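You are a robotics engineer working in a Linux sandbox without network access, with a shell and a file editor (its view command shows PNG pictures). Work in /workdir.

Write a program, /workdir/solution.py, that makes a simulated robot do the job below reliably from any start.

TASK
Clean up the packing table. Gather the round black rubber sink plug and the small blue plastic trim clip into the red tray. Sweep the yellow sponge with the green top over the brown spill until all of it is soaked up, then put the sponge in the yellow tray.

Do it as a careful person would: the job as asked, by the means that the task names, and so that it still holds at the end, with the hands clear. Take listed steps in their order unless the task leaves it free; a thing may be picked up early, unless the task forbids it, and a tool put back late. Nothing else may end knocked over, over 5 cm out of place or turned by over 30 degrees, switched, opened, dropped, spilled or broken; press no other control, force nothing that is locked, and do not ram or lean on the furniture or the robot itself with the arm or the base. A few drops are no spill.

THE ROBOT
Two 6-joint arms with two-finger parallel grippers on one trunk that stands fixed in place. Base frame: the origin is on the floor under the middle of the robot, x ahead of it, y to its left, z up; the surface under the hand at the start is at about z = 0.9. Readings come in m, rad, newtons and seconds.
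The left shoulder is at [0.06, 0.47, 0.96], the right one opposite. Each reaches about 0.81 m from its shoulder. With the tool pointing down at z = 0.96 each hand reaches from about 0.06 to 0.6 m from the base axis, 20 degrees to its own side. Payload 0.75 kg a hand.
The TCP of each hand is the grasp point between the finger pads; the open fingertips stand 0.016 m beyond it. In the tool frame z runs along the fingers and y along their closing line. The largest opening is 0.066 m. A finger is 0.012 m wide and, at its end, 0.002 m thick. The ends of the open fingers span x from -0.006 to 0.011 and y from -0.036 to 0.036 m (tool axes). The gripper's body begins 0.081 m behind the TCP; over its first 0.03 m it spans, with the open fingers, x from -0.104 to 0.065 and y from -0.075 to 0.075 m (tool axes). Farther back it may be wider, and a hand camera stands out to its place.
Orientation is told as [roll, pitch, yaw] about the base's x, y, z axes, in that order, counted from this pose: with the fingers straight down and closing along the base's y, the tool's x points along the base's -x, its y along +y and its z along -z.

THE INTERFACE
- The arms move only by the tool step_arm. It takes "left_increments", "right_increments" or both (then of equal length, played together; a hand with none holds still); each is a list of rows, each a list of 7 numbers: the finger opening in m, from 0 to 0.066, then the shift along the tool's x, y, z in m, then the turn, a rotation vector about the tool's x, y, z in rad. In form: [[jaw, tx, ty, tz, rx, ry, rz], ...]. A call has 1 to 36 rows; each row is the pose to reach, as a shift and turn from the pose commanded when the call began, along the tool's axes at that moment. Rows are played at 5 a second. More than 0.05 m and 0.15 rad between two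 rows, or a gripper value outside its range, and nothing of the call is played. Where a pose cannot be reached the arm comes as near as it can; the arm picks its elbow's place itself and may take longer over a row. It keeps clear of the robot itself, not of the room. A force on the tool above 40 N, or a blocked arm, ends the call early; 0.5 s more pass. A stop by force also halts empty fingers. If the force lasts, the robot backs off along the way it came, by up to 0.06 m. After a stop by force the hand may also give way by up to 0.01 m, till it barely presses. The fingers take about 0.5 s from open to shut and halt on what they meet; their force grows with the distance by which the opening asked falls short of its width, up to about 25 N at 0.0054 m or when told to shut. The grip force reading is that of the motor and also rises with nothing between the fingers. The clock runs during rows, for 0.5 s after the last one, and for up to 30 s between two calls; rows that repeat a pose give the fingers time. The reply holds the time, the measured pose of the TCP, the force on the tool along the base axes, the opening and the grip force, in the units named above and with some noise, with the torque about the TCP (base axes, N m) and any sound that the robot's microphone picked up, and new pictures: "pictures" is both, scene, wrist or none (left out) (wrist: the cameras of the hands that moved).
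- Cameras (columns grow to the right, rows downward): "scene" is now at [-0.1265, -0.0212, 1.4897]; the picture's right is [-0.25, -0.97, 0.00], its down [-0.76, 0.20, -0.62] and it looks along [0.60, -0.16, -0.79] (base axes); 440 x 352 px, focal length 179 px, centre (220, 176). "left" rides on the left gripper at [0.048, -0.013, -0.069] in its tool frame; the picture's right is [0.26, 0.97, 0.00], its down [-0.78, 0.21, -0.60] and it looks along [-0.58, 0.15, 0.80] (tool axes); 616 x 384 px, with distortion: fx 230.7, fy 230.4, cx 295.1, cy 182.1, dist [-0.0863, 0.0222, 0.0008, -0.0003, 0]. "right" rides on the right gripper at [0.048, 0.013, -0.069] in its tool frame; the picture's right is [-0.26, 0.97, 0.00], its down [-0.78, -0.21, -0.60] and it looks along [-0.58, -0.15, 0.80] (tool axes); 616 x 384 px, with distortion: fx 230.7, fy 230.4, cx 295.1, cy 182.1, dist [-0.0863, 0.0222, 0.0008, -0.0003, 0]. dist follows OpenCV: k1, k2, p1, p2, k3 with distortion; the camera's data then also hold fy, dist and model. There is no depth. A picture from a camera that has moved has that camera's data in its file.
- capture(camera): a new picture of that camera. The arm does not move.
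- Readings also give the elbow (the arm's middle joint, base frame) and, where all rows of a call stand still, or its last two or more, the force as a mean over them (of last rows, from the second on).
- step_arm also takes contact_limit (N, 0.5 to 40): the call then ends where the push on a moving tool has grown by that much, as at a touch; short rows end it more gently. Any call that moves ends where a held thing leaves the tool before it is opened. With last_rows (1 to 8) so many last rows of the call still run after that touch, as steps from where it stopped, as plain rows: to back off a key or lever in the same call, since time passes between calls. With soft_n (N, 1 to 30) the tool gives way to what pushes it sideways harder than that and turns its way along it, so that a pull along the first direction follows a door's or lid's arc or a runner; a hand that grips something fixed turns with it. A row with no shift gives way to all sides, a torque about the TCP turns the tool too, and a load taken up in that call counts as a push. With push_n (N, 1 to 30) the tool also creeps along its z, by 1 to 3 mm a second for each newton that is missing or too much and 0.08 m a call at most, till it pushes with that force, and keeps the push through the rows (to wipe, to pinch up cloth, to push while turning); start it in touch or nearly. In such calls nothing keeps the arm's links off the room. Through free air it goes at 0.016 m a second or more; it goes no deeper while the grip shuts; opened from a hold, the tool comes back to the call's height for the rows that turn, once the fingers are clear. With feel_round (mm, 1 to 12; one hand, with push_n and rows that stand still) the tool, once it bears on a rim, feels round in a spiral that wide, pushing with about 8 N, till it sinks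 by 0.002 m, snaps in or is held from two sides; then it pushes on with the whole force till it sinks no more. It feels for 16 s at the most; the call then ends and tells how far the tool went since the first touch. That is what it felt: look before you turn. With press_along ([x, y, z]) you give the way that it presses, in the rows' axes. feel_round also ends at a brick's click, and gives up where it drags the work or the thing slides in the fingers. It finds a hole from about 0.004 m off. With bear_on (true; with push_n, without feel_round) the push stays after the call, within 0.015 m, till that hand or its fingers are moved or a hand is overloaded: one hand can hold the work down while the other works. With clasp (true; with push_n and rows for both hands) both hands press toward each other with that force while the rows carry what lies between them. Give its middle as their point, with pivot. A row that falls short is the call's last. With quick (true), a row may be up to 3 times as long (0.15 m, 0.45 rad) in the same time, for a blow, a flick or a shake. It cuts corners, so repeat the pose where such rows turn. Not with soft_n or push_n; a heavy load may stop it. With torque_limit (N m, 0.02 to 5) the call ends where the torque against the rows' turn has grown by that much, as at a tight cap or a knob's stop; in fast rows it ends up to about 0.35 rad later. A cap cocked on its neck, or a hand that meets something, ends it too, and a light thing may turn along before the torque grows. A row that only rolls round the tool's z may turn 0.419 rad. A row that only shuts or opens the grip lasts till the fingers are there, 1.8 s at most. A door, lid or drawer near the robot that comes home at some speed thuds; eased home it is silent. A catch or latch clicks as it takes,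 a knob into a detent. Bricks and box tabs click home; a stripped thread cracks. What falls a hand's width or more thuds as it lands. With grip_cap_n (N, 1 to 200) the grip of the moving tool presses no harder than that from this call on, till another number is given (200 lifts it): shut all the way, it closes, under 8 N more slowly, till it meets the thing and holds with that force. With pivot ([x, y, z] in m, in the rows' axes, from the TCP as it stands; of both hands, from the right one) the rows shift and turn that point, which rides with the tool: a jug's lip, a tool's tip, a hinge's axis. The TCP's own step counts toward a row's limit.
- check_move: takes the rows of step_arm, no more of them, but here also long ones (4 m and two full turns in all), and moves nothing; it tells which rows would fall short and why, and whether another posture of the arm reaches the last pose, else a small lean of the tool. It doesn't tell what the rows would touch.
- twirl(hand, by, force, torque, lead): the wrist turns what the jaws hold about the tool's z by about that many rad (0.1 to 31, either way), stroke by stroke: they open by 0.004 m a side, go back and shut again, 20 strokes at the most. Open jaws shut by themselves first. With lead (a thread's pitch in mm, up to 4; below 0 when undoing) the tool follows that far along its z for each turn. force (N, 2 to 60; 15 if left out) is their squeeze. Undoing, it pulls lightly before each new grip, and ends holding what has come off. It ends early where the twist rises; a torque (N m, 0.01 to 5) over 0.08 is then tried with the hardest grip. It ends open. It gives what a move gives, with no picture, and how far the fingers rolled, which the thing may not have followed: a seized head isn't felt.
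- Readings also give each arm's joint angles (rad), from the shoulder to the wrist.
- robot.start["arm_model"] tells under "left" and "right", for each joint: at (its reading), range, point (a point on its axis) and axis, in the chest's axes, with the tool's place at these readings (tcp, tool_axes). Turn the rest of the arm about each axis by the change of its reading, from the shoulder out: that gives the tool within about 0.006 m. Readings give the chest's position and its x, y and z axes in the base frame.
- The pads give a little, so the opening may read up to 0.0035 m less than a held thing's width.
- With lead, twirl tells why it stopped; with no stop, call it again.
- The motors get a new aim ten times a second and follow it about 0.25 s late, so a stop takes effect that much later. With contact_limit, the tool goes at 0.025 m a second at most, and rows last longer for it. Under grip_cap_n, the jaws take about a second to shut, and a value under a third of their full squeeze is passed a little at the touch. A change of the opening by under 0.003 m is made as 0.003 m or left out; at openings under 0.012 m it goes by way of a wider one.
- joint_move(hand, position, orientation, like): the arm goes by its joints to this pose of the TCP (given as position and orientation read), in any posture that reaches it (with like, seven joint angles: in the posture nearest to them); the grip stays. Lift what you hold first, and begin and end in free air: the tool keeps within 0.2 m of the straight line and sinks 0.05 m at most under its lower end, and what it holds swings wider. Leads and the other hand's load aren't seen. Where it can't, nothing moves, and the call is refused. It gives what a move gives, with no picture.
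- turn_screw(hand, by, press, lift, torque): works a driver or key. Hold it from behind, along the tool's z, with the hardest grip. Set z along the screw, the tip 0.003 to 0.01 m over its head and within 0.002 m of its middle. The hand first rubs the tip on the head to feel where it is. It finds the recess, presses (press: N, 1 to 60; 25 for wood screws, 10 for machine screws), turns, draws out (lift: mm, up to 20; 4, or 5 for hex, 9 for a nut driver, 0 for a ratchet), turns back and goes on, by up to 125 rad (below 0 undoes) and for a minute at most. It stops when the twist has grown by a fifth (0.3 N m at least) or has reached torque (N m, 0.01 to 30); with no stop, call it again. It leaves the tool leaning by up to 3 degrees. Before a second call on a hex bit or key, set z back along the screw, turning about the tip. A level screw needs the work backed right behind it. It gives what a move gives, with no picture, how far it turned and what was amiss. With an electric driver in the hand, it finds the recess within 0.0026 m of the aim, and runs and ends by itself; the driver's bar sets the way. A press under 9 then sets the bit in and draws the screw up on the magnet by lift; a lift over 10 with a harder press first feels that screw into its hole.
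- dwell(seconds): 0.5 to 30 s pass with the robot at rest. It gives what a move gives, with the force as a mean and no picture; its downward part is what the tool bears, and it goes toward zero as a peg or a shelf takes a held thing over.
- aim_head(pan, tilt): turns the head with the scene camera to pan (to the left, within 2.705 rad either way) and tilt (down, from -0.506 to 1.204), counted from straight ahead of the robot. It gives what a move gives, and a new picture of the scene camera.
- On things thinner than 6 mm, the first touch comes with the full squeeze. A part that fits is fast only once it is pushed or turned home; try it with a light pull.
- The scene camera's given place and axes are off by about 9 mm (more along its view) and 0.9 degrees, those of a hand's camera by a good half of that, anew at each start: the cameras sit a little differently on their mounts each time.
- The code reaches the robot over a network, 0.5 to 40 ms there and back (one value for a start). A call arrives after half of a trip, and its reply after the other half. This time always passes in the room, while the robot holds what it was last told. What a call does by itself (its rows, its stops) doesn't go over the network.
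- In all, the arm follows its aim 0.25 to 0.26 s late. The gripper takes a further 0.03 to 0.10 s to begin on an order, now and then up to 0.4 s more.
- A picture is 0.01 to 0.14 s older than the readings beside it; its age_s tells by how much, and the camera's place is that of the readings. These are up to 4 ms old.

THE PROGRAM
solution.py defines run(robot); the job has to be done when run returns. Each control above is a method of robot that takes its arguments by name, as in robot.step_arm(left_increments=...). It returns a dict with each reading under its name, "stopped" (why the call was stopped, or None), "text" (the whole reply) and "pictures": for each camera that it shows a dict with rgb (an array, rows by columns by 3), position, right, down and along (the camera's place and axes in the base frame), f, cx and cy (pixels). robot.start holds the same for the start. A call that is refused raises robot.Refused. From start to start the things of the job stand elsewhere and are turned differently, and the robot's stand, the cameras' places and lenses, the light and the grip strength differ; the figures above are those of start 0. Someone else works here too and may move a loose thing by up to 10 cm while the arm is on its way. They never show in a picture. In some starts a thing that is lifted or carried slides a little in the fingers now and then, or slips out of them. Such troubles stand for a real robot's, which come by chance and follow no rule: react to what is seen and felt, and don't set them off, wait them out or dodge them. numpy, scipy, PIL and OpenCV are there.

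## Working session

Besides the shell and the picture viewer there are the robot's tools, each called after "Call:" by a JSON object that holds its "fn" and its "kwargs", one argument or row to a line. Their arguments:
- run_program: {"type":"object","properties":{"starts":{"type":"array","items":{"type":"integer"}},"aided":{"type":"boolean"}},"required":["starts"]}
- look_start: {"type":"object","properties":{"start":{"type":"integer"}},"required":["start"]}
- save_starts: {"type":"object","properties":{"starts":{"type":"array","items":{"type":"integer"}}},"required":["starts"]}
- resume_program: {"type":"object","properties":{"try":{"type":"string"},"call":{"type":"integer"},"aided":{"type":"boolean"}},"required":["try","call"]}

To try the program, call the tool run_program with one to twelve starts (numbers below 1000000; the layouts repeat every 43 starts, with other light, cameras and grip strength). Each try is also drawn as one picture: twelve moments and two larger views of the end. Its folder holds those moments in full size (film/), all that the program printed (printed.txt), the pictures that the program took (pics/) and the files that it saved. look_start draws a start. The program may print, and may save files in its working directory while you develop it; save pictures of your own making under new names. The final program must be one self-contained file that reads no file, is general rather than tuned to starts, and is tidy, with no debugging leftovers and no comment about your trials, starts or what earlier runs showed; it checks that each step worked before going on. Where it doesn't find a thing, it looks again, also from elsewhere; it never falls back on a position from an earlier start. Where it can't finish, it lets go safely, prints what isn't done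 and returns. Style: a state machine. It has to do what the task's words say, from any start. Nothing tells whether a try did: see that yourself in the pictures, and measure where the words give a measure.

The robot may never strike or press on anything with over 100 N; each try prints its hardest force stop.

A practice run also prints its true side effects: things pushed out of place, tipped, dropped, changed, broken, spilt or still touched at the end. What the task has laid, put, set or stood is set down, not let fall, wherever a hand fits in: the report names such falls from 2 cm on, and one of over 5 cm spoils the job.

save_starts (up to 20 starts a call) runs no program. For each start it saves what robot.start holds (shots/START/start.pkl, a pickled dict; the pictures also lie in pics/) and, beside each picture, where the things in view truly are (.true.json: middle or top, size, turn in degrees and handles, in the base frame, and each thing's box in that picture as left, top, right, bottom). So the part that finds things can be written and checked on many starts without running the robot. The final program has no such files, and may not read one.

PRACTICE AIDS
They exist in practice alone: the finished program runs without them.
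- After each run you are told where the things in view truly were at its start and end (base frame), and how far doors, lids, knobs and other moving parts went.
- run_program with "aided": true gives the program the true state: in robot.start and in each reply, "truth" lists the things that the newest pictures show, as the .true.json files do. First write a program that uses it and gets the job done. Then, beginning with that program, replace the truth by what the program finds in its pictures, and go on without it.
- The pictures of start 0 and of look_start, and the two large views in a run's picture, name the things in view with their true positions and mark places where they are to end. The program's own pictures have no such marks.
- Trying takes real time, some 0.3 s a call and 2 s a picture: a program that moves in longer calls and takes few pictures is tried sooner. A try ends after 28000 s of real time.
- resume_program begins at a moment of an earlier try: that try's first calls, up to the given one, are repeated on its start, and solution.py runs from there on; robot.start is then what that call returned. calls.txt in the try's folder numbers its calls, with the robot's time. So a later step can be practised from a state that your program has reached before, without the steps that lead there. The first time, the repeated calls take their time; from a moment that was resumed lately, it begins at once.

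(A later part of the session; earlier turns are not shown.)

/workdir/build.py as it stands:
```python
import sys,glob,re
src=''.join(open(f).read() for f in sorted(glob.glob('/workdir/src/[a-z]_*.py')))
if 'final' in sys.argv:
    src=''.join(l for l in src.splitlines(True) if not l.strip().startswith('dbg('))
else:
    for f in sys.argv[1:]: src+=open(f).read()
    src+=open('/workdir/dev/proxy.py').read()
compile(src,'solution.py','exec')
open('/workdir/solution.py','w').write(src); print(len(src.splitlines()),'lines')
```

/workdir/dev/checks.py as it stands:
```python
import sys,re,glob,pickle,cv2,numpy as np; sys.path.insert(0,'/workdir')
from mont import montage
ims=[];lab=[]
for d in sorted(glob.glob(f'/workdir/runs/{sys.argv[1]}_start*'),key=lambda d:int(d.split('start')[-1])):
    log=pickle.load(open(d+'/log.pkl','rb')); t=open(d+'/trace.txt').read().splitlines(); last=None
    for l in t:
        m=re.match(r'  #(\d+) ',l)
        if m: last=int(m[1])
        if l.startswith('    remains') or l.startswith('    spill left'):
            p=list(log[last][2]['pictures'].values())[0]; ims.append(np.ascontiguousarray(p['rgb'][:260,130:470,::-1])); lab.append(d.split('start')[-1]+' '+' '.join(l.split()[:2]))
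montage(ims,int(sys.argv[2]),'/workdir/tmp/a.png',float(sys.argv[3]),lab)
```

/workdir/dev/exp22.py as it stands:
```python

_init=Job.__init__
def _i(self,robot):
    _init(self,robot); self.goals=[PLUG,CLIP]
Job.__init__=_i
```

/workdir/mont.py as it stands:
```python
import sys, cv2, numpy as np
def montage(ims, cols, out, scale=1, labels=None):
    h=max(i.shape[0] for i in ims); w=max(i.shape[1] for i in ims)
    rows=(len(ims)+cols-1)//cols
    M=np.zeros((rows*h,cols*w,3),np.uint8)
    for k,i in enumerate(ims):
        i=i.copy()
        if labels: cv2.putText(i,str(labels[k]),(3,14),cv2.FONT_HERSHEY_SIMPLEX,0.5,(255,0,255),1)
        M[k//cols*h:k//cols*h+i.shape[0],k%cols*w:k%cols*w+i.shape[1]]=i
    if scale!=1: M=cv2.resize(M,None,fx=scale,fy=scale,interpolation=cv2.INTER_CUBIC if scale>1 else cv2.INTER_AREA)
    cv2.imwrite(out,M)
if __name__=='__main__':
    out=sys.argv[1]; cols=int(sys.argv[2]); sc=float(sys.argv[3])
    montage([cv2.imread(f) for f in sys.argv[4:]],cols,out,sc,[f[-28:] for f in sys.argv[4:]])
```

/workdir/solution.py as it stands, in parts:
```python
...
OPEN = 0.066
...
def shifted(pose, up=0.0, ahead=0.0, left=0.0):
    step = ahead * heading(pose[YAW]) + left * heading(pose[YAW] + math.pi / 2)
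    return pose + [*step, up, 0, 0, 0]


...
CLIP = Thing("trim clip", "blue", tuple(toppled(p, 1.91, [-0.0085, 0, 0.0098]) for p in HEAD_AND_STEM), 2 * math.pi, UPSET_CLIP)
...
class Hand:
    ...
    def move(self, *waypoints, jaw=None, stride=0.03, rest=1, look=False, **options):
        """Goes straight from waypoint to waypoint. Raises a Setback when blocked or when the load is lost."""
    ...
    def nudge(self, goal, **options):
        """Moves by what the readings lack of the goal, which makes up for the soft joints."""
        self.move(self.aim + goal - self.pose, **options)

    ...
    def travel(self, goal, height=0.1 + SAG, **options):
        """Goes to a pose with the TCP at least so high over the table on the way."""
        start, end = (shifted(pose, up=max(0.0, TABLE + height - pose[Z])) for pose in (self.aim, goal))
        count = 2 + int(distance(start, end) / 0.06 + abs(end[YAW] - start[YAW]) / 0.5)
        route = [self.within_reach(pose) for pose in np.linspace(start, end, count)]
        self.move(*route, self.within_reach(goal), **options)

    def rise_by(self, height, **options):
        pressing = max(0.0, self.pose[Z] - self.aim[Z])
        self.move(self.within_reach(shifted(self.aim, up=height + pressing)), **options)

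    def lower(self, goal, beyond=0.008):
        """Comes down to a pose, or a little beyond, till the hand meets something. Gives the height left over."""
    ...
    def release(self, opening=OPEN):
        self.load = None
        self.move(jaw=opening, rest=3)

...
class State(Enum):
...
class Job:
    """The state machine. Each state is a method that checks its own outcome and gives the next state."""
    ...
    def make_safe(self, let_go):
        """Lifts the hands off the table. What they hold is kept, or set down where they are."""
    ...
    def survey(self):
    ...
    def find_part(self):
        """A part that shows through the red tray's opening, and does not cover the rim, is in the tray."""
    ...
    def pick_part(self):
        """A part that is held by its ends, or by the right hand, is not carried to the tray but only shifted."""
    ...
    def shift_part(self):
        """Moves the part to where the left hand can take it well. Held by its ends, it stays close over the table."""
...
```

```bash
cd /workdir; python3 build.py dev/exp22.py; grep -n "0.027, " solution.py; for s in 222 240 258 49; do grep -A3 "grip_cap_n': 12" runs/058_start$s/trace.txt | cut -c1-150; done
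```

```text
1487 lines
1155:        opening, least, most, gentle = (OPEN, 0.036, 0.054, 10) if part is PLUG else (0.042, 0.004, 0.027, 4)
  #47 l t=79.1 n=2 p=[0.3751, 0.2035, 0.9191] o=[-0.028, 0.002, 0.571] F=[-5.5, 5.2, -4.5] w=0.0194 ff=11.7 pic {'grip_cap_n': 12}  
STATE SET_DOWN_PART
  #48 l t=83.6 n=20 p=[0.4409, 0.0925, 1.0103] o=[-0.009, -0.232, -0.779] F=[-14.47, 13.37, -5.96] w=0.0194 ff=12.3 pic   
    fit red tray [0.4749 0.0513 1.6458] err [0.5 2.2] 0.0001 match 0.60 misfit 0.30 shown 0.66 belied 0.10
  #48 l t=81.7 n=2 p=[0.5365, 0.1684, 0.9235] o=[0.047, -0.089, -0.678] F=[-18.7, 13.2, -3.2] w=0.0192 ff=13.4 pic {'grip_cap_n': 12}  
STATE SET_DOWN_PART
  #49 l t=84.9 n=13 p=[0.3805, 0.1192, 0.9947] o=[0.044, -0.007, -0.834] F=[15.42, -16.31, 3.53] w=0.019 ff=13.7 pic   
    fit red tray [0.4087 0.0838 0.9697] err [0.8 1.2] 0.0002 match 1668651250000.00 misfit 0.47 shown 0.53 belied 0.04
  #50 l t=91.0 n=2 p=[0.491, 0.2492, 0.916] o=[0.011, 0.012, -0.047] F=[-9.1, 7.3, -0.1] w=0.0201 ff=12.0 pic {'grip_cap_n': 12}  
STATE SET_DOWN_PART
  #51 l t=95.3 n=19 p=[0.3072, 0.0577, 0.9984] o=[0.012, 0.028, -1.026] F=[-10.0, 16.81, -6.48] w=0.0201 ff=10.9 pic   
    fit red tray [0.3249 0.0202 3.0672] err [1.2 0.4] 0.0024 match 0.57 misfit 0.61 shown 0.59 belied 0.07
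  #52 l t=94.1 n=2 p=[0.3828, 0.259, 0.9195] o=[-0.021, 0.026, -1.365] F=[-7.4, 6.0, -5.8] w=0.0225 ff=13.5 pic {'grip_cap_n': 12}  
STATE SHIFT_PART
    choose: slack 0.0350 room 0.0202 cost 0.0008
  #53 l t=95.4 n=4 p=[0.3825, 0.2594, 0.9216] o=[-0.026, 0.031, -1.365] F=[-4.9, 3.7, -6.2] w=0.0225 ff=13.5 pic   
--
  #76 l t=128.7 n=2 p=[0.4219, 0.2769, 0.9182] o=[0.026, 0.003, 0.218] F=[-8.3, 4.8, -5.0] w=0.0203 ff=12.7 pic {'grip_cap_n': 12}  
STATE SET_DOWN_PART
  #77 l t=132.2 n=15 p=[0.3276, 0.187, 0.9987] o=[0.017, 0.026, -0.811] F=[10.37, -10.24, 1.37] w=0.0178 ff=9.3 pic   
    fit red tray [0.3499 0.1588 1.4847] err [1.  1.3] -0.0013 match 0.58 misfit 0.34 shown 0.62 belied 0.08
```

Call:
{"fn": "run_program", "kwargs": {
  "starts": [222,240,258,49],
  "aided": true
}}

```text
start 222: the program ran to its end; ended at 144 s after 82 calls; force stops 0; side effects: none; picture: runs/059_start222/film.png
truly, at the start (base frame, m): trim clip middle [0.378, 0.203, 0.909], turned 28.0 degrees; parts tray middle [0.472, 0.055, 0.92], turned 0.0 degrees; sink plug middle [0.526, 0.167, 0.91], turned -20.0 degrees; sponge middle [0.349, -0.264, 0.916]; parts tray middle [0.597, -0.155, 0.915], turned 10.0 degrees; brake pad box middle [0.38, -0.45, 0.937], turned -86.0 degrees
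truly, at the end (base frame, m): trim clip middle [0.467, 0.085, 0.909], turned -77.0 degrees; parts tray middle [0.471, 0.057, 0.92], turned 0.0 degrees; sink plug middle [0.494, 0.039, 0.914], turned 2.0 degrees; sponge middle [0.349, -0.264, 0.916]; parts tray middle [0.597, -0.155, 0.915], turned 10.0 degrees; brake pad box middle [0.38, -0.45, 0.937], turned -86.0 degrees; fuel filter box middle [0.38, -0.63, 0.97], turned -98.0 degrees
SET_DOWN_PART: the trim clip slipped out of the fingers
The job is done.

start 240: the program ran to its end; ended at 120 s after 70 calls; force stops 0; side effects: none; picture: runs/059_start240/film.png
truly, at the start (base frame, m): trim clip middle [0.534, 0.175, 0.909], turned 143.0 degrees; parts tray middle [0.404, 0.092, 0.92], turned -123.0 degrees; sink plug middle [0.494, 0.27, 0.91], turned -140.0 degrees; sponge middle [0.374, -0.249, 0.916]; parts tray middle [0.552, -0.193, 0.915], turned -170.0 degrees; brake pad box middle [0.43, -0.4, 0.937], turned -86.0 degrees
truly, at the end (base frame, m): trim clip middle [0.393, 0.117, 0.913], turned 150.0 degrees; parts tray middle [0.409, 0.097, 0.92], turned -123.0 degrees; sink plug middle [0.417, 0.073, 0.914], turned -144.0 degrees; sponge middle [0.374, -0.249, 0.916]; parts tray middle [0.552, -0.193, 0.915], turned -170.0 degrees; fuel filter box middle [0.43, -0.58, 0.97], turned -98.0 degrees; brake pad box middle [0.43, -0.4, 0.937], turned -86.0 degrees; parts tray middle [0.42, -0.8, 0.93], turned -90.0 degrees
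PICK_PART: the sink plug is not where it was
The job is done.

start 258: the program ran to its end; ended at 144 s after 80 calls; force stops 0; side effects: none; picture: runs/059_start258/film.png
truly, at the start (base frame, m): trim clip middle [0.487, 0.243, 0.909], turned -3.0 degrees; parts tray middle [0.317, 0.02, 0.92], turned 177.0 degrees; sink plug middle [0.507, 0.098, 0.91], turned 132.0 degrees; sponge middle [0.404, -0.312, 0.916]; parts tray middle [0.637, -0.13, 0.915], turned -99.0 degrees; brake pad box middle [0.38, -0.45, 0.937], turned -86.0 degrees
truly, at the end (base frame, m): trim clip middle [0.294, 0.02, 0.909], turned -176.0 degrees; parts tray middle [0.318, 0.023, 0.92], turned 177.0 degrees; sink plug middle [0.334, 0.002, 0.914], turned 123.0 degrees; sponge middle [0.404, -0.312, 0.916]; parts tray middle [0.637, -0.13, 0.915], turned -99.0 degrees; brake pad box middle [0.38, -0.45, 0.937], turned -86.0 degrees; fuel filter box middle [0.38, -0.63, 0.97], turned -98.0 degrees
SET_DOWN_PART: the trim clip slipped out of the fingers
The job is done.

start 49: the program ran to its end; ended at 154 s after 88 calls; force stops 0; side effects: none; picture: runs/059_start49/film.png
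truly, at the start (base frame, m): trim clip middle [0.384, 0.262, 0.909], turned 12.0 degrees; parts tray middle [0.349, 0.16, 0.92], turned 175.0 degrees; sink plug middle [0.578, 0.256, 0.91], turned -68.0 degrees; sponge middle [0.388, -0.161, 0.916]; parts tray middle [0.596, -0.08, 0.915], turned -93.0 degrees; brake pad box middle [0.38, -0.35, 0.937], turned -86.0 degrees
truly, at the end (base frame, m): trim clip middle [0.324, 0.155, 0.913], turned -1.0 degrees; parts tray middle [0.35, 0.163, 0.92], turned 175.0 degrees; sink plug middle [0.366, 0.158, 0.914], turned -51.0 degrees; sponge middle [0.388, -0.161, 0.916]; parts tray middle [0.596, -0.08, 0.915], turned -93.0 degrees; fuel filter box middle [0.38, -0.53, 0.97], turned -98.0 degrees; brake pad box middle [0.38, -0.35, 0.937], turned -86.0 degrees; parts tray middle [0.37, -0.75, 0.93], turned -90.0 degrees
PICK_PART: the trim clip is not where it was
The job is done.
```

```bash
cd /workdir; cat > dev/exp23.py <<'EOF'

CAP=[4]
def _run(self):
    self.goals=[CLIP]; self.survey()
    caps=[4,12,7,4,12,20,4,12]
    k0=int(abs(self.robot.start['left_position'][0])*1e4)%3
    caps=caps[k0:]+caps[:k0]
    out=[]
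    for cap in caps:
        CAP[0]=cap
        hand=self.left
        try:
            if self.find_part() is not State.PICK_PART: break
            st=self.pick_part()
            if st is State.SHIFT_PART:
                self.shift_part(); out.append(f'{cap}:endwise'); continue
        except Setback as e:
            out.append(f'{cap}:setback'); self.make_safe(False); continue
        w0=hand.width; t0=self.robot.log[-1][2]['t']; ws=[]
        try:
            g=self.grip.copy()
            for d in ([-0.06,0.03,0.09,-0.7,0,0],[0,0.0,0.09,0.3,0.15,0],[-0.04,0.02,0.09,-0.4,0,0],[0,0,0.07,0,0,0]):
                hand.travel(g+d,height=0.09); ws.append(round((hand.width-w0)*1000,1))
            hand.nudge(shifted(g,up=0.03)); hand.lower(g,beyond=0.0)
            hand.places[CLIP]=hand.tips*[1,1,0]
            hand.release(hand.width+0.012); hand.rise_by(0.08); hand.move(jaw=OPEN)
            out.append(f'{cap}:ok({min(ws)})')
        except Setback as e:
            out.append(f'{cap}:SLIP@{self.robot.log[-1][2]["t"]-t0:.1f}{ws}' if 'slipped' in str(e) else f'{cap}:stop'); self.make_safe(False)
    print(' '.join(out))
Job.run=_run
EOF
python3 build.py dev/exp23.py; sed -i 's/(0.042, 0.004, 0.027, 4)/(0.042, 0.004, 0.027, CAP[0])/' solution.py
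```

```text
1513 lines
```

Call:
{"fn": "run_program", "kwargs": {
  "starts": [222,240,258,219,220,221,223,224,225,226],
  "aided": true
}}

```text
start 222: the program ran to its end; ended at 259 s after 105 calls; force stops 0; side effects: blue clip on the floor; picture: runs/060_start222/film.png
truly, at the start (base frame, m): trim clip middle [0.378, 0.203, 0.909], turned 28.0 degrees; parts tray middle [0.472, 0.055, 0.92], turned 0.0 degrees; sink plug middle [0.526, 0.167, 0.91], turned -20.0 degrees; sponge middle [0.349, -0.264, 0.916]; parts tray middle [0.597, -0.155, 0.915], turned 10.0 degrees; brake pad box middle [0.38, -0.45, 0.937], turned -86.0 degrees
truly, at the end (base frame, m): parts tray middle [0.472, 0.055, 0.92], turned 0.0 degrees; sink plug middle [0.526, 0.167, 0.91], turned -20.0 degrees; sponge middle [0.349, -0.264, 0.916]; parts tray middle [0.597, -0.155, 0.915], turned 10.0 degrees; brake pad box middle [0.38, -0.45, 0.937], turned -86.0 degrees; fuel filter box middle [0.38, -0.63, 0.97], turned -98.0 degrees; marker pen middle [0.801, 0.164, 0.909], turned 55.0 degrees; tape dispenser middle [0.891, -0.041, 0.936], turned 66.0 degrees; pen middle [0.94, 0.214, 0.905], turned 95.0 degrees
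12:SLIP@3.0[] 7:setback 4:setback 12:setback 20:setback 4:setback 12:setback 4:setback

start 240: the program ran to its end; ended at 366 s after 212 calls; force stops 0; side effects: none; picture: runs/060_start240/film.png
truly, at the start (base frame, m): trim clip middle [0.534, 0.175, 0.909], turned 143.0 degrees; parts tray middle [0.404, 0.092, 0.92], turned -123.0 degrees; sink plug middle [0.494, 0.27, 0.91], turned -140.0 degrees; sponge middle [0.374, -0.249, 0.916]; parts tray middle [0.552, -0.193, 0.915], turned -170.0 degrees; brake pad box middle [0.43, -0.4, 0.937], turned -86.0 degrees
truly, at the end (base frame, m): trim clip middle [0.543, 0.188, 0.909], turned -171.0 degrees; parts tray middle [0.404, 0.092, 0.92], turned -123.0 degrees; sink plug middle [0.494, 0.27, 0.91], turned -140.0 degrees; sponge middle [0.374, -0.249, 0.916]; parts tray middle [0.552, -0.193, 0.915], turned -170.0 degrees; fuel filter box middle [0.43, -0.58, 0.97], turned -98.0 degrees; brake pad box middle [0.43, -0.4, 0.937], turned -86.0 degrees; marker pen middle [0.851, 0.214, 0.909], turned 55.0 degrees; tape dispenser middle [0.941, 0.008, 0.936], turned 66.0 degrees; parts tray middle [0.42, -0.8, 0.93], turned -90.0 degrees
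4:ok(0.0) 12:ok(0.0) 7:ok(-1.1) 4:ok(0.0) 12:ok(0.0) 20:ok(-0.1) 4:ok(0.0) 12:ok(0.0)

start 258: the program ran to its end; ended at 324 s after 178 calls; force stops 0; side effects: none; picture: runs/060_start258/film.png
truly, at the start (base frame, m): trim clip middle [0.487, 0.243, 0.909], turned -3.0 degrees; parts tray middle [0.317, 0.02, 0.92], turned 177.0 degrees; sink plug middle [0.507, 0.098, 0.91], turned 132.0 degrees; sponge middle [0.404, -0.312, 0.916]; parts tray middle [0.637, -0.13, 0.915], turned -99.0 degrees; brake pad box middle [0.38, -0.45, 0.937], turned -86.0 degrees
truly, at the end (base frame, m): trim clip middle [0.438, 0.148, 0.909], turned 135.0 degrees; parts tray middle [0.317, 0.02, 0.92], turned 177.0 degrees; sink plug middle [0.507, 0.098, 0.91], turned 132.0 degrees; sponge middle [0.404, -0.312, 0.916]; parts tray middle [0.637, -0.13, 0.915], turned -99.0 degrees; brake pad box middle [0.38, -0.45, 0.937], turned -86.0 degrees; fuel filter box middle [0.38, -0.63, 0.97], turned -98.0 degrees; marker pen middle [0.801, 0.164, 0.909], turned 55.0 degrees; oil filter box middle [0.447, 0.136, 0.532], turned -92.0 degrees
4:setback 12:ok(0.0) 7:ok(0.0) 4:SLIP@6.9[-0.4] 12:ok(-2.1) 20:ok(-0.4) 4:ok(0.0) 12:ok(-0.3)

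start 219: the program ran to its end; ended at 386 s after 210 calls; force stops 0; side effects: none; picture: runs/060_start219/film.png
truly, at the start (base frame, m): trim clip middle [0.366, 0.077, 0.909], turned -149.0 degrees; parts tray middle [0.538, -0.014, 0.92], turned 8.0 degrees; sink plug middle [0.579, 0.187, 0.91], turned 46.0 degrees; sponge middle [0.353, -0.273, 0.916]; parts tray middle [0.619, -0.206, 0.915], turned -33.0 degrees; brake pad box middle [0.43, -0.45, 0.937], turned -86.0 degrees
truly, at the end (base frame, m): trim clip middle [0.367, 0.082, 0.909], turned -146.0 degrees; parts tray middle [0.538, -0.014, 0.92], turned 8.0 degrees; sink plug middle [0.579, 0.187, 0.91], turned 46.0 degrees; sponge middle [0.353, -0.273, 0.916]; parts tray middle [0.619, -0.206, 0.915], turned -33.0 degrees; brake pad box middle [0.43, -0.45, 0.937], turned -86.0 degrees; fuel filter box middle [0.43, -0.63, 0.97], turned -98.0 degrees
12:ok(-0.3) 7:ok(0.0) 4:ok(0.0) 12:ok(-0.3) 20:ok(-0.3) 4:ok(0.0) 12:ok(0.0) 4:ok(0.0)

start 220: the program ran to its end; ended at 378 s after 215 calls; force stops 0; side effects: none; picture: runs/060_start220/film.png
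truly, at the start (base frame, m): trim clip middle [0.381, 0.169, 0.909], turned -91.0 degrees; parts tray middle [0.427, 0.074, 0.92], turned -103.0 degrees; sink plug middle [0.463, 0.301, 0.91], turned -143.0 degrees; sponge middle [0.302, -0.181, 0.916]; parts tray middle [0.505, -0.204, 0.915], turned -43.0 degrees; brake pad box middle [0.38, -0.4, 0.937], turned -86.0 degrees
truly, at the end (base frame, m): trim clip middle [0.395, 0.166, 0.909], turned -105.0 degrees; parts tray middle [0.335, 0.048, 0.92], turned -104.0 degrees; sink plug middle [0.463, 0.301, 0.91], turned -143.0 degrees; sponge middle [0.302, -0.181, 0.916]; parts tray middle [0.505, -0.204, 0.915], turned -43.0 degrees; fuel filter box middle [0.38, -0.58, 0.97], turned -98.0 degrees; brake pad box middle [0.38, -0.4, 0.937], turned -86.0 degrees; marker pen middle [0.801, 0.214, 0.909], turned 55.0 degrees; parts tray middle [0.37, -0.8, 0.93], turned -90.0 degrees
12:ok(0.0) 7:ok(0.0) 4:ok(0.0) 12:ok(0.0) 20:ok(0.0) 4:ok(0.0) 12:ok(0.0) 4:ok(0.0)

start 221: the program ran to its end; ended at 370 s after 211 calls; force stops 0; side effects: none; picture: runs/060_start221/film.png
truly, at the start (base frame, m): trim clip middle [0.384, 0.262, 0.909], turned 12.0 degrees; parts tray middle [0.349, 0.16, 0.92], turned 175.0 degrees; sink plug middle [0.578, 0.256, 0.91], turned -68.0 degrees; sponge middle [0.388, -0.161, 0.916]; parts tray middle [0.596, -0.08, 0.915], turned -93.0 degrees; brake pad box middle [0.38, -0.35, 0.937], turned -86.0 degrees
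truly, at the end (base frame, m): trim clip middle [0.426, 0.264, 0.909], turned 34.0 degrees; parts tray middle [0.349, 0.16, 0.92], turned 175.0 degrees; sink plug middle [0.578, 0.256, 0.91], turned -68.0 degrees; sponge middle [0.388, -0.161, 0.916]; parts tray middle [0.596, -0.08, 0.915], turned -93.0 degrees; fuel filter box middle [0.38, -0.53, 0.97], turned -98.0 degrees; brake pad box middle [0.38, -0.35, 0.937], turned -86.0 degrees; marker pen middle [0.801, 0.264, 0.909], turned 55.0 degrees; parts tray middle [0.37, -0.75, 0.93], turned -90.0 degrees
12:endwise 7:ok(0.0) 4:ok(0.0) 12:ok(0.0) 20:ok(0.0) 4:ok(0.0) 12:ok(0.0) 4:ok(0.0)

start 223: the program ran to its end; ended at 338 s after 185 calls; force stops 0; side effects: none; picture: runs/060_start223/film.png
truly, at the start (base frame, m): parts tray middle [0.476, 0.081, 0.92], turned -38.0 degrees; sink plug middle [0.665, 0.185, 0.91], turned 162.0 degrees; sponge middle [0.413, -0.248, 0.916]; parts tray middle [0.596, -0.099, 0.915], turned -81.0 degrees; brake pad box middle [0.43, -0.4, 0.937], turned -86.0 degrees
truly, at the end (base frame, m): trim clip middle [0.445, 0.24, 0.909], turned 31.0 degrees; parts tray middle [0.476, 0.081, 0.92], turned -38.0 degrees; sink plug middle [0.665, 0.185, 0.91], turned 162.0 degrees; sponge middle [0.413, -0.248, 0.916]; parts tray middle [0.596, -0.099, 0.915], turned -81.0 degrees; fuel filter box middle [0.43, -0.58, 0.97], turned -98.0 degrees; brake pad box middle [0.43, -0.4, 0.937], turned -86.0 degrees; marker pen middle [0.851, 0.214, 0.909], turned 55.0 degrees; parts tray middle [0.42, -0.8, 0.93], turned -90.0 degrees
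4:ok(0.0) 12:ok(0.0) 7:ok(0.0) 4:setback 12:ok(0.0) 20:ok(-0.1) 4:ok(-0.2) 12:ok(0.0)

start 224: the program ran to its end; ended at 391 s after 222 calls; force stops 0; side effects: none; picture: runs/060_start224/film.png
truly, at the start (base frame, m): trim clip middle [0.403, 0.127, 0.909], turned -127.0 degrees; parts tray middle [0.508, 0.049, 0.92], turned -53.0 degrees; sink plug middle [0.615, 0.261, 0.91], turned -48.0 degrees; sponge middle [0.496, -0.244, 0.916]; parts tray middle [0.637, -0.189, 0.915], turned 48.0 degrees; brake pad box middle [0.48, -0.45, 0.937], turned -86.0 degrees
truly, at the end (base frame, m): trim clip middle [0.425, 0.113, 0.909], turned -155.0 degrees; parts tray middle [0.545, 0.128, 0.92], turned -57.0 degrees; sink plug middle [0.615, 0.261, 0.91], turned -48.0 degrees; sponge middle [0.496, -0.244, 0.916]; parts tray middle [0.637, -0.189, 0.915], turned 48.0 degrees; brake pad box middle [0.48, -0.45, 0.937], turned -86.0 degrees; fuel filter box middle [0.48, -0.63, 0.97], turned -98.0 degrees
4:ok(0.0) 12:ok(0.0) 7:ok(0.0) 4:ok(-0.3) 12:ok(-0.4) 20:ok(0.0) 4:ok(0.0) 12:ok(-0.3)

start 225: the program ran to its end; ended at 342 s after 194 calls; force stops 0; side effects: none; picture: runs/060_start225/film.png
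truly, at the start (base frame, m): parts tray middle [0.449, 0.218, 0.92], turned 36.0 degrees; sink plug middle [0.631, 0.24, 0.91], turned -68.0 degrees; sponge middle [0.409, -0.198, 0.916]; parts tray middle [0.568, -0.135, 0.915], turned -38.0 degrees; brake pad box middle [0.43, -0.35, 0.937], turned -86.0 degrees
truly, at the end (base frame, m): trim clip middle [0.389, 0.333, 0.908], turned -153.0 degrees; parts tray middle [0.449, 0.218, 0.92], turned 36.0 degrees; sink plug middle [0.631, 0.24, 0.91], turned -68.0 degrees; sponge middle [0.409, -0.198, 0.916]; parts tray middle [0.568, -0.135, 0.915], turned -38.0 degrees; fuel filter box middle [0.43, -0.53, 0.97], turned -98.0 degrees; brake pad box middle [0.43, -0.35, 0.937], turned -86.0 degrees; parts tray middle [0.42, -0.75, 0.93], turned -90.0 degrees
4:ok(0.0) 12:ok(0.0) 7:ok(0.0) 4:SLIP@16.6[0.0, 0.0, 0.0, 0.0] 12:ok(0.0) 20:ok(-0.3) 4:ok(0.0) 12:SLIP@2.1[]

start 226: the program ran to its end; ended at 377 s after 216 calls; force stops 0; side effects: none; picture: runs/060_start226/film.png
truly, at the start (base frame, m): trim clip middle [0.481, 0.203, 0.909], turned 24.0 degrees; parts tray middle [0.45, 0.096, 0.92], turned 90.0 degrees; sink plug middle [0.66, 0.209, 0.91], turned -61.0 degrees; sponge middle [0.403, -0.212, 0.916]; parts tray middle [0.553, -0.172, 0.915], turned -75.0 degrees; brake pad box middle [0.43, -0.4, 0.937], turned -86.0 degrees
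truly, at the end (base frame, m): trim clip middle [0.486, 0.211, 0.905], turned 24.0 degrees; parts tray middle [0.45, 0.096, 0.92], turned 90.0 degrees; sink plug middle [0.66, 0.209, 0.91], turned -61.0 degrees; sponge middle [0.403, -0.212, 0.916]; parts tray middle [0.553, -0.172, 0.915], turned -75.0 degrees; fuel filter box middle [0.43, -0.58, 0.97], turned -98.0 degrees; brake pad box middle [0.43, -0.4, 0.937], turned -86.0 degrees; marker pen middle [0.851, 0.214, 0.909], turned 55.0 degrees; parts tray middle [0.42, -0.8, 0.93], turned -90.0 degrees; oil filter box middle [0.497, 0.186, 0.532], turned -92.0 degrees
7:ok(0.0) 4:ok(0.0) 12:ok(0.0) 20:ok(0.0) 4:ok(0.0) 12:ok(0.0) 4:ok(0.0) 12:ok(0.0)
```

```bash
cd /workdir; python3 build.py
```

```text
1482 lines
```

Call:
{"fn": "run_program", "kwargs": {
  "starts": [26,27,28,29,30]
}}

```text
start 26: the program ran to its end; ended at 260 s after 146 calls; force stops 0; side effects: none; picture: runs/061_start26/film.png
truly, at the start (base frame, m): trim clip middle [0.428, 0.298, 0.909], turned 86.0 degrees; parts tray middle [0.421, 0.144, 0.92], turned -158.0 degrees; sink plug middle [0.546, 0.17, 0.91], turned -168.0 degrees; sponge middle [0.387, -0.178, 0.916]; parts tray middle [0.547, -0.08, 0.915], turned -100.0 degrees; brake pad box middle [0.38, -0.35, 0.937], turned -86.0 degrees
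truly, at the end (base frame, m): trim clip middle [0.406, 0.17, 0.913], turned 115.0 degrees; parts tray middle [0.421, 0.147, 0.92], turned -157.0 degrees; sink plug middle [0.442, 0.137, 0.914], turned -175.0 degrees; sponge middle [0.551, -0.078, 0.92]; parts tray middle [0.547, -0.08, 0.915], turned -100.0 degrees; fuel filter box middle [0.38, -0.53, 0.97], turned -98.0 degrees; brake pad box middle [0.38, -0.35, 0.937], turned -86.0 degrees; parts tray middle [0.37, -0.75, 0.93], turned -90.0 degrees
truly, parts that move: top packing table drawer slides from 0 (shut) to 336 (open) mm: 0 at the start, 0 to 0 on the way, 0 at the end; second packing table drawer slides from 0 (shut) to 336 (open) mm: 0 at the start, 0 to 0 on the way, 0 at the end
The job is done.

start 27: the program ran to its end; ended at 260 s after 146 calls; force stops 0; side effects: none; picture: runs/061_start27/film.png
truly, at the start (base frame, m): trim clip middle [0.327, 0.187, 0.909], turned 85.0 degrees; parts tray middle [0.396, 0.082, 0.92], turned -172.0 degrees; sink plug middle [0.702, 0.094, 0.91], turned -43.0 degrees; sponge middle [0.348, -0.189, 0.916]; parts tray middle [0.584, -0.227, 0.915], turned -29.0 degrees; brake pad box middle [0.43, -0.4, 0.937], turned -86.0 degrees
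truly, at the end (base frame, m): trim clip middle [0.393, 0.104, 0.913], turned 127.0 degrees; parts tray middle [0.4, 0.087, 0.92], turned -169.0 degrees; sink plug middle [0.423, 0.066, 0.914], turned -49.0 degrees; sponge middle [0.585, -0.228, 0.92]; parts tray middle [0.584, -0.227, 0.915], turned -29.0 degrees; fuel filter box middle [0.43, -0.58, 0.97], turned -98.0 degrees; brake pad box middle [0.43, -0.4, 0.937], turned -86.0 degrees; parts tray middle [0.42, -0.8, 0.93], turned -90.0 degrees
truly, parts that move: top packing table drawer slides from 0 (shut) to 336 (open) mm: 0 at the start, 0 to 0 on the way, 0 at the end; scanner clear key slides from 0 (shut) to 4 (open) mm: -0 at the start, -0 to -0 on the way, -0 at the end; second packing table drawer slides from 0 (shut) to 336 (open) mm: 0 at the start, 0 to 0 on the way, 0 at the end
PICK_PART: the sink plug is not where it was
The job is done.

start 28: the program ran to its end; ended at 382 s after 208 calls; force stops 0; side effects: none; picture: runs/061_start28/film.png
truly, at the start (base frame, m): parts tray middle [0.483, -0.137, 0.92], turned 96.0 degrees; sink plug middle [0.644, -0.133, 0.91], turned 51.0 degrees; sponge middle [0.415, -0.392, 0.916]; parts tray middle [0.676, -0.3, 0.915], turned -136.0 degrees; brake pad box middle [0.43, -0.6, 0.937], turned -86.0 degrees
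truly, at the end (base frame, m): trim clip middle [0.473, -0.083, 0.913], turned -64.0 degrees; parts tray middle [0.478, -0.082, 0.92], turned 97.0 degrees; sink plug middle [0.504, -0.101, 0.914], turned 59.0 degrees; sponge middle [0.679, -0.3, 0.92]; parts tray middle [0.676, -0.3, 0.915], turned -136.0 degrees; brake pad box middle [0.43, -0.6, 0.937], turned -86.0 degrees; fuel filter box middle [0.43, -0.78, 0.97], turned -98.0 degrees
truly, parts that move: top packing table drawer slides from 0 (shut) to 336 (open) mm: 0 at the start, 0 to 0 on the way, 0 at the end; second packing table drawer slides from 0 (shut) to 336 (open) mm: 0 at the start, 0 to 0 on the way, 0 at the end
The job is done.

start 29: the program ran to its end; ended at 257 s after 138 calls; force stops 0; side effects: none; picture: runs/061_start29/film.png
truly, at the start (base frame, m): trim clip middle [0.385, 0.239, 0.909], turned 73.0 degrees; parts tray middle [0.41, 0.031, 0.92], turned 170.0 degrees; sink plug middle [0.562, 0.122, 0.91], turned 87.0 degrees; sponge middle [0.411, -0.287, 0.916]; parts tray middle [0.6, -0.174, 0.915], turned -83.0 degrees; brake pad box middle [0.38, -0.45, 0.937], turned -86.0 degrees
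truly, at the end (base frame, m): trim clip middle [0.388, 0.029, 0.913], turned 176.0 degrees; parts tray middle [0.415, 0.029, 0.92], turned 170.0 degrees; sink plug middle [0.434, 0.005, 0.914], turned 64.0 degrees; sponge middle [0.604, -0.172, 0.92]; parts tray middle [0.6, -0.174, 0.915], turned -83.0 degrees; brake pad box middle [0.38, -0.45, 0.937], turned -86.0 degrees; fuel filter box middle [0.38, -0.63, 0.97], turned -98.0 degrees
truly, parts that move: top packing table drawer slides from 0 (shut) to 336 (open) mm: 0 at the start, 0 to 0 on the way, 0 at the end; second packing table drawer slides from 0 (shut) to 336 (open) mm: 0 at the start, 0 to 0 on the way, 0 at the end
The job is done.

start 30: the program ran to its end; ended at 276 s after 149 calls; force stops 0; side effects: none; picture: runs/061_start30/film.png
truly, at the start (base frame, m): trim clip middle [0.489, 0.33, 0.909], turned 171.0 degrees; parts tray middle [0.404, 0.085, 0.92], turned -24.0 degrees; sink plug middle [0.691, 0.277, 0.91], turned -131.0 degrees; sponge middle [0.334, -0.215, 0.916]; parts tray middle [0.661, -0.062, 0.915], turned -58.0 degrees; brake pad box middle [0.43, -0.4, 0.937], turned -86.0 degrees
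truly, at the end (base frame, m): trim clip middle [0.403, 0.096, 0.913], turned 143.0 degrees; parts tray middle [0.414, 0.09, 0.92], turned -22.0 degrees; sink plug middle [0.427, 0.065, 0.914], turned 178.0 degrees; sponge middle [0.664, -0.057, 0.92]; parts tray middle [0.659, -0.061, 0.915], turned -59.0 degrees; fuel filter box middle [0.43, -0.58, 0.97], turned -98.0 degrees; brake pad box middle [0.43, -0.4, 0.937], turned -86.0 degrees; parts tray middle [0.42, -0.8, 0.93], turned -90.0 degrees
truly, parts that move: top packing table drawer slides from 0 (shut) to 336 (open) mm: 0 at the start, 0 to 0 on the way, 0 at the end; second packing table drawer slides from 0 (shut) to 336 (open) mm: 0 at the start, 0 to 0 on the way, 0 at the end
PICK_PART: the trim clip is not where it was
The job is done.
```

```bash
cd /workdir; python3 dev/checks.py 061 5 0.7; grep -v "^  #" runs/061_start28/trace.txt | grep -v calibrate | cut -c1-210 | head -70
```

```text
STATE SURVEY
    head {'red tray': array([ 0.4895, -0.1378,  0.    ]), 'yellow tray': array([ 0.6863, -0.3056,  0.6981]), 'sponge': array([ 0.4168, -0.3923,  1.2217]), 'sink plug': array([ 0.6557, -0.1334,  0.    ]), 'brake
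STATE FIND_PART
    fit red tray [ 0.4902 -0.1363  1.668 ] err [-0.  -3.1] 0.0037 match 0.80 misfit 0.25 shown 0.99 belied 0.01
    see red tray  [ 0.4902 -0.1363  1.668 ] twist [-0.  -3.1  0. ] rise 0.0037
    in tray? sink plug [ 0.6512 -0.1311  0.    ] 0.91 beyond 0.0822
    in tray? sink plug [ 0.2662 -0.5169  0.    ] 0.53 beyond 0.2240
    in tray? sink plug [ 0.2301 -0.5963  0.    ] 0.12 beyond 0.2975
    in tray? sink plug [ 0.392  -0.4443  0.    ] 0.04 beyond 0.1645
    fit sink plug [ 0.6576 -0.1296  0.168 ] err [-0.4 -0.2] -0.0021 match 0.94 misfit 0.44 shown 0.96 belied 0.04
    see sink plug  [ 0.6576 -0.1296  0.168 ] twist [-0.4 -3.3  0. ] rise 0.0016
    fit yellow tray [ 0.6832 -0.2993  2.3405] err [-3.4  0.4] 0.0029 match 0.90 misfit 0.36 shown 0.98 belied 0.00
    see yellow tray  [ 0.6832 -0.2993  2.3405] twist [-3.4  0.4  0. ] rise 0.0029
    fit sink plug [ 0.6496 -0.133   0.1162] err [-0.2 -1. ] -0.003 match 0.96 misfit 0.63 shown 0.90 belied 0.08
    see sink plug  [ 0.6496 -0.133   0.1162] twist [-3.6 -0.6 -0. ] rise -0.0001
STATE PICK_PART
    choose: slack 0.0317 room 0.0120 cost 0.0057
    fit sink plug [ 0.6491 -0.1369  0.0819] err [-0.6 -0.3] -0.0021 match 0.96 misfit 0.72 shown 0.92 belied 0.07
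    see sink plug  [ 0.6491 -0.1369  0.0819] twist [-4.2 -1.  -0. ] rise -0.0022
    choose: slack 0.0336 room 0.0120 cost 0.0057
    fit sink plug [ 0.6487 -0.1369  0.0443] err [-0.1  0.4] -0.0003 match 0.94 misfit 0.53 shown 0.95 belied 0.05
    see sink plug  [ 0.6487 -0.1369  0.0443] twist [-4.4 -0.6 -0. ] rise -0.0024
    lowered, off [ 0.0012  0.0002  0.0042  0.0013  0.0212 -0.0009]
STATE SHIFT_PART
    choose: slack 0.0350 room 0.0059 cost 0.0776
    lowered, off [ 0.0001 -0.0007  0.0005 -0.0014 -0.0039  0.0002]
STATE FIND_PART
    fit red tray [ 0.4898 -0.1368  1.6638] err [0.4 0. ] 0.0017 match 0.88 misfit 0.22 shown 0.99 belied 0.01
    see red tray  [ 0.4898 -0.1368  1.6638] twist [ 0.  -3.2 -0. ] rise 0.0033
    in tray? sink plug [ 0.5976 -0.0804  0.    ] 0.92 beyond 0.0430
    in tray? sink plug [ 0.2519 -0.5618  0.    ] 0.23 beyond 0.3634
    fit sink plug [ 0.6014 -0.0821  0.0395] err [-0.7 -0.7] -0.0019 match 0.93 misfit 0.44 shown 0.95 belied 0.05
    see sink plug  [ 0.6014 -0.0821  0.0395] twist [-0.7 -4.   0. ] rise 0.0014
    fit yellow tray [ 0.684  -0.3008  0.7731] err [0.5 1.1] 0.005 match 0.88 misfit 0.32 shown 0.99 belied 0.01
    see yellow tray  [ 0.684  -0.3008  0.7731] twist [-3.9  0.5  0. ] rise 0.0026
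    fit sink plug [ 0.5939 -0.0825 -0.0365] err [-0.  -0.8] -0.0021 match 0.97 misfit 0.52 shown 0.90 belied 0.09
    see sink plug  [ 0.5939 -0.0825 -0.0365] twist [-3.9 -0.3 -0. ] rise 0.0005
STATE PICK_PART
    choose: slack 0.0349 room 0.0076 cost 0.0055
    fit sink plug [ 0.5951 -0.0859 -0.1114] err [-0.4 -0.9] 0.0001 match 0.95 misfit 0.51 shown 0.92 belied 0.07
    see sink plug  [ 0.5951 -0.0859 -0.1114] twist [-4.3 -1.2 -0. ] rise 0.0006
    choose: slack 0.0342 room 0.0077 cost 0.0055
    fit sink plug [ 0.5942 -0.0852 -0.1209] err [0.2 0.7] -0.0001 match 0.93 misfit 0.29 shown 0.92 belied 0.06
    see sink plug  [ 0.5942 -0.0852 -0.1209] twist [-4.1 -0.6 -0. ] rise 0.0005
    lowered, off [ 0.001  -0.0004  0.0045 -0.002   0.0104 -0.0007]
STATE SHIFT_PART
    choose: slack 0.0121 room 0.0081 cost 0.0576
    lowered, off [-0.0001  0.0021  0.0006 -0.0009  0.0121  0.0074]
STATE FIND_PART
    fit red tray [ 0.489  -0.0825  0.0945] err [0.8 0.9] 0.0018 match 0.85 misfit 0.17 shown 0.99 belied 0.01
    see red tray  [ 0.489  -0.0825  0.0945] twist [ 0.1 -3.1 -0. ] rise 0.0032
    fit red tray [ 0.4881 -0.0833  0.0915] err [ 0.4 -0.2] 0.0007 match 0.90 misfit 0.16 shown 0.99 belied 0.01
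    see red tray  [ 0.4881 -0.0833  0.0915] twist [ 0.5 -3.3 -0. ] rise 0.0039
    in tray? sink plug [ 0.5661 -0.0111  0.    ] 0.92 beyond 0.0476
    in tray? sink plug [ 0.2771 -0.4937  0.    ] 0.49 beyond 0.2552
    in tray? sink plug [0.7666 0.2053 0.    ] 0.24 beyond 0.2017
    fit sink plug [ 0.5685 -0.0133 -0.1043] err [-0.7 -0.5] -0.0018 match 0.92 misfit 0.39 shown 0.91 belied 0.06
    see sink plug  [ 0.5685 -0.0133 -0.1043] twist [-0.2 -3.8  0. ] rise 0.0020
STATE PICK_PART
    choose: slack 0.0350 room 0.0027 cost 0.0208
    fit sink plug [ 0.5688 -0.0148  0.592 ] err [0.4 1.1] -0.0083 match 0.80 misfit 0.36 shown 0.98 belied 0.02
    see sink plug  [ 0.5688 -0.0148  0.592 ] twist [ 0.2 -2.8 -0. ] rise -0.0062
    choose: slack 0.0350 room 0.0013 cost 0.0208
    fit sink plug [ 0.5688 -0.013   0.3393] err [-0.3  0.4] 0.0003 match 0.91 misfit 0.38 shown 0.98 belied 0.02
    see sink plug  [ 0.5688 -0.013   0.3393] twist [-0.1 -2.4  0. ] rise -0.0059
    lowered, off [ 0.0012 -0.0025  0.0009  0.0083  0.0205 -0.004 ]
STATE SET_DOWN_PART
    fit red tray [ 0.4888 -0.0834  0.0798] err [-0.2 -0.8] 0.0061 match 0.39 misfit 0.16 shown 0.67 belied 0.01
    see red tray  [ 0.4888 -0.0834  0.0798] twist [-0.3 -3.2  0. ] rise 0.0002
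    choose: slack 0.0220 room -0.0049 cost -0.0046
```

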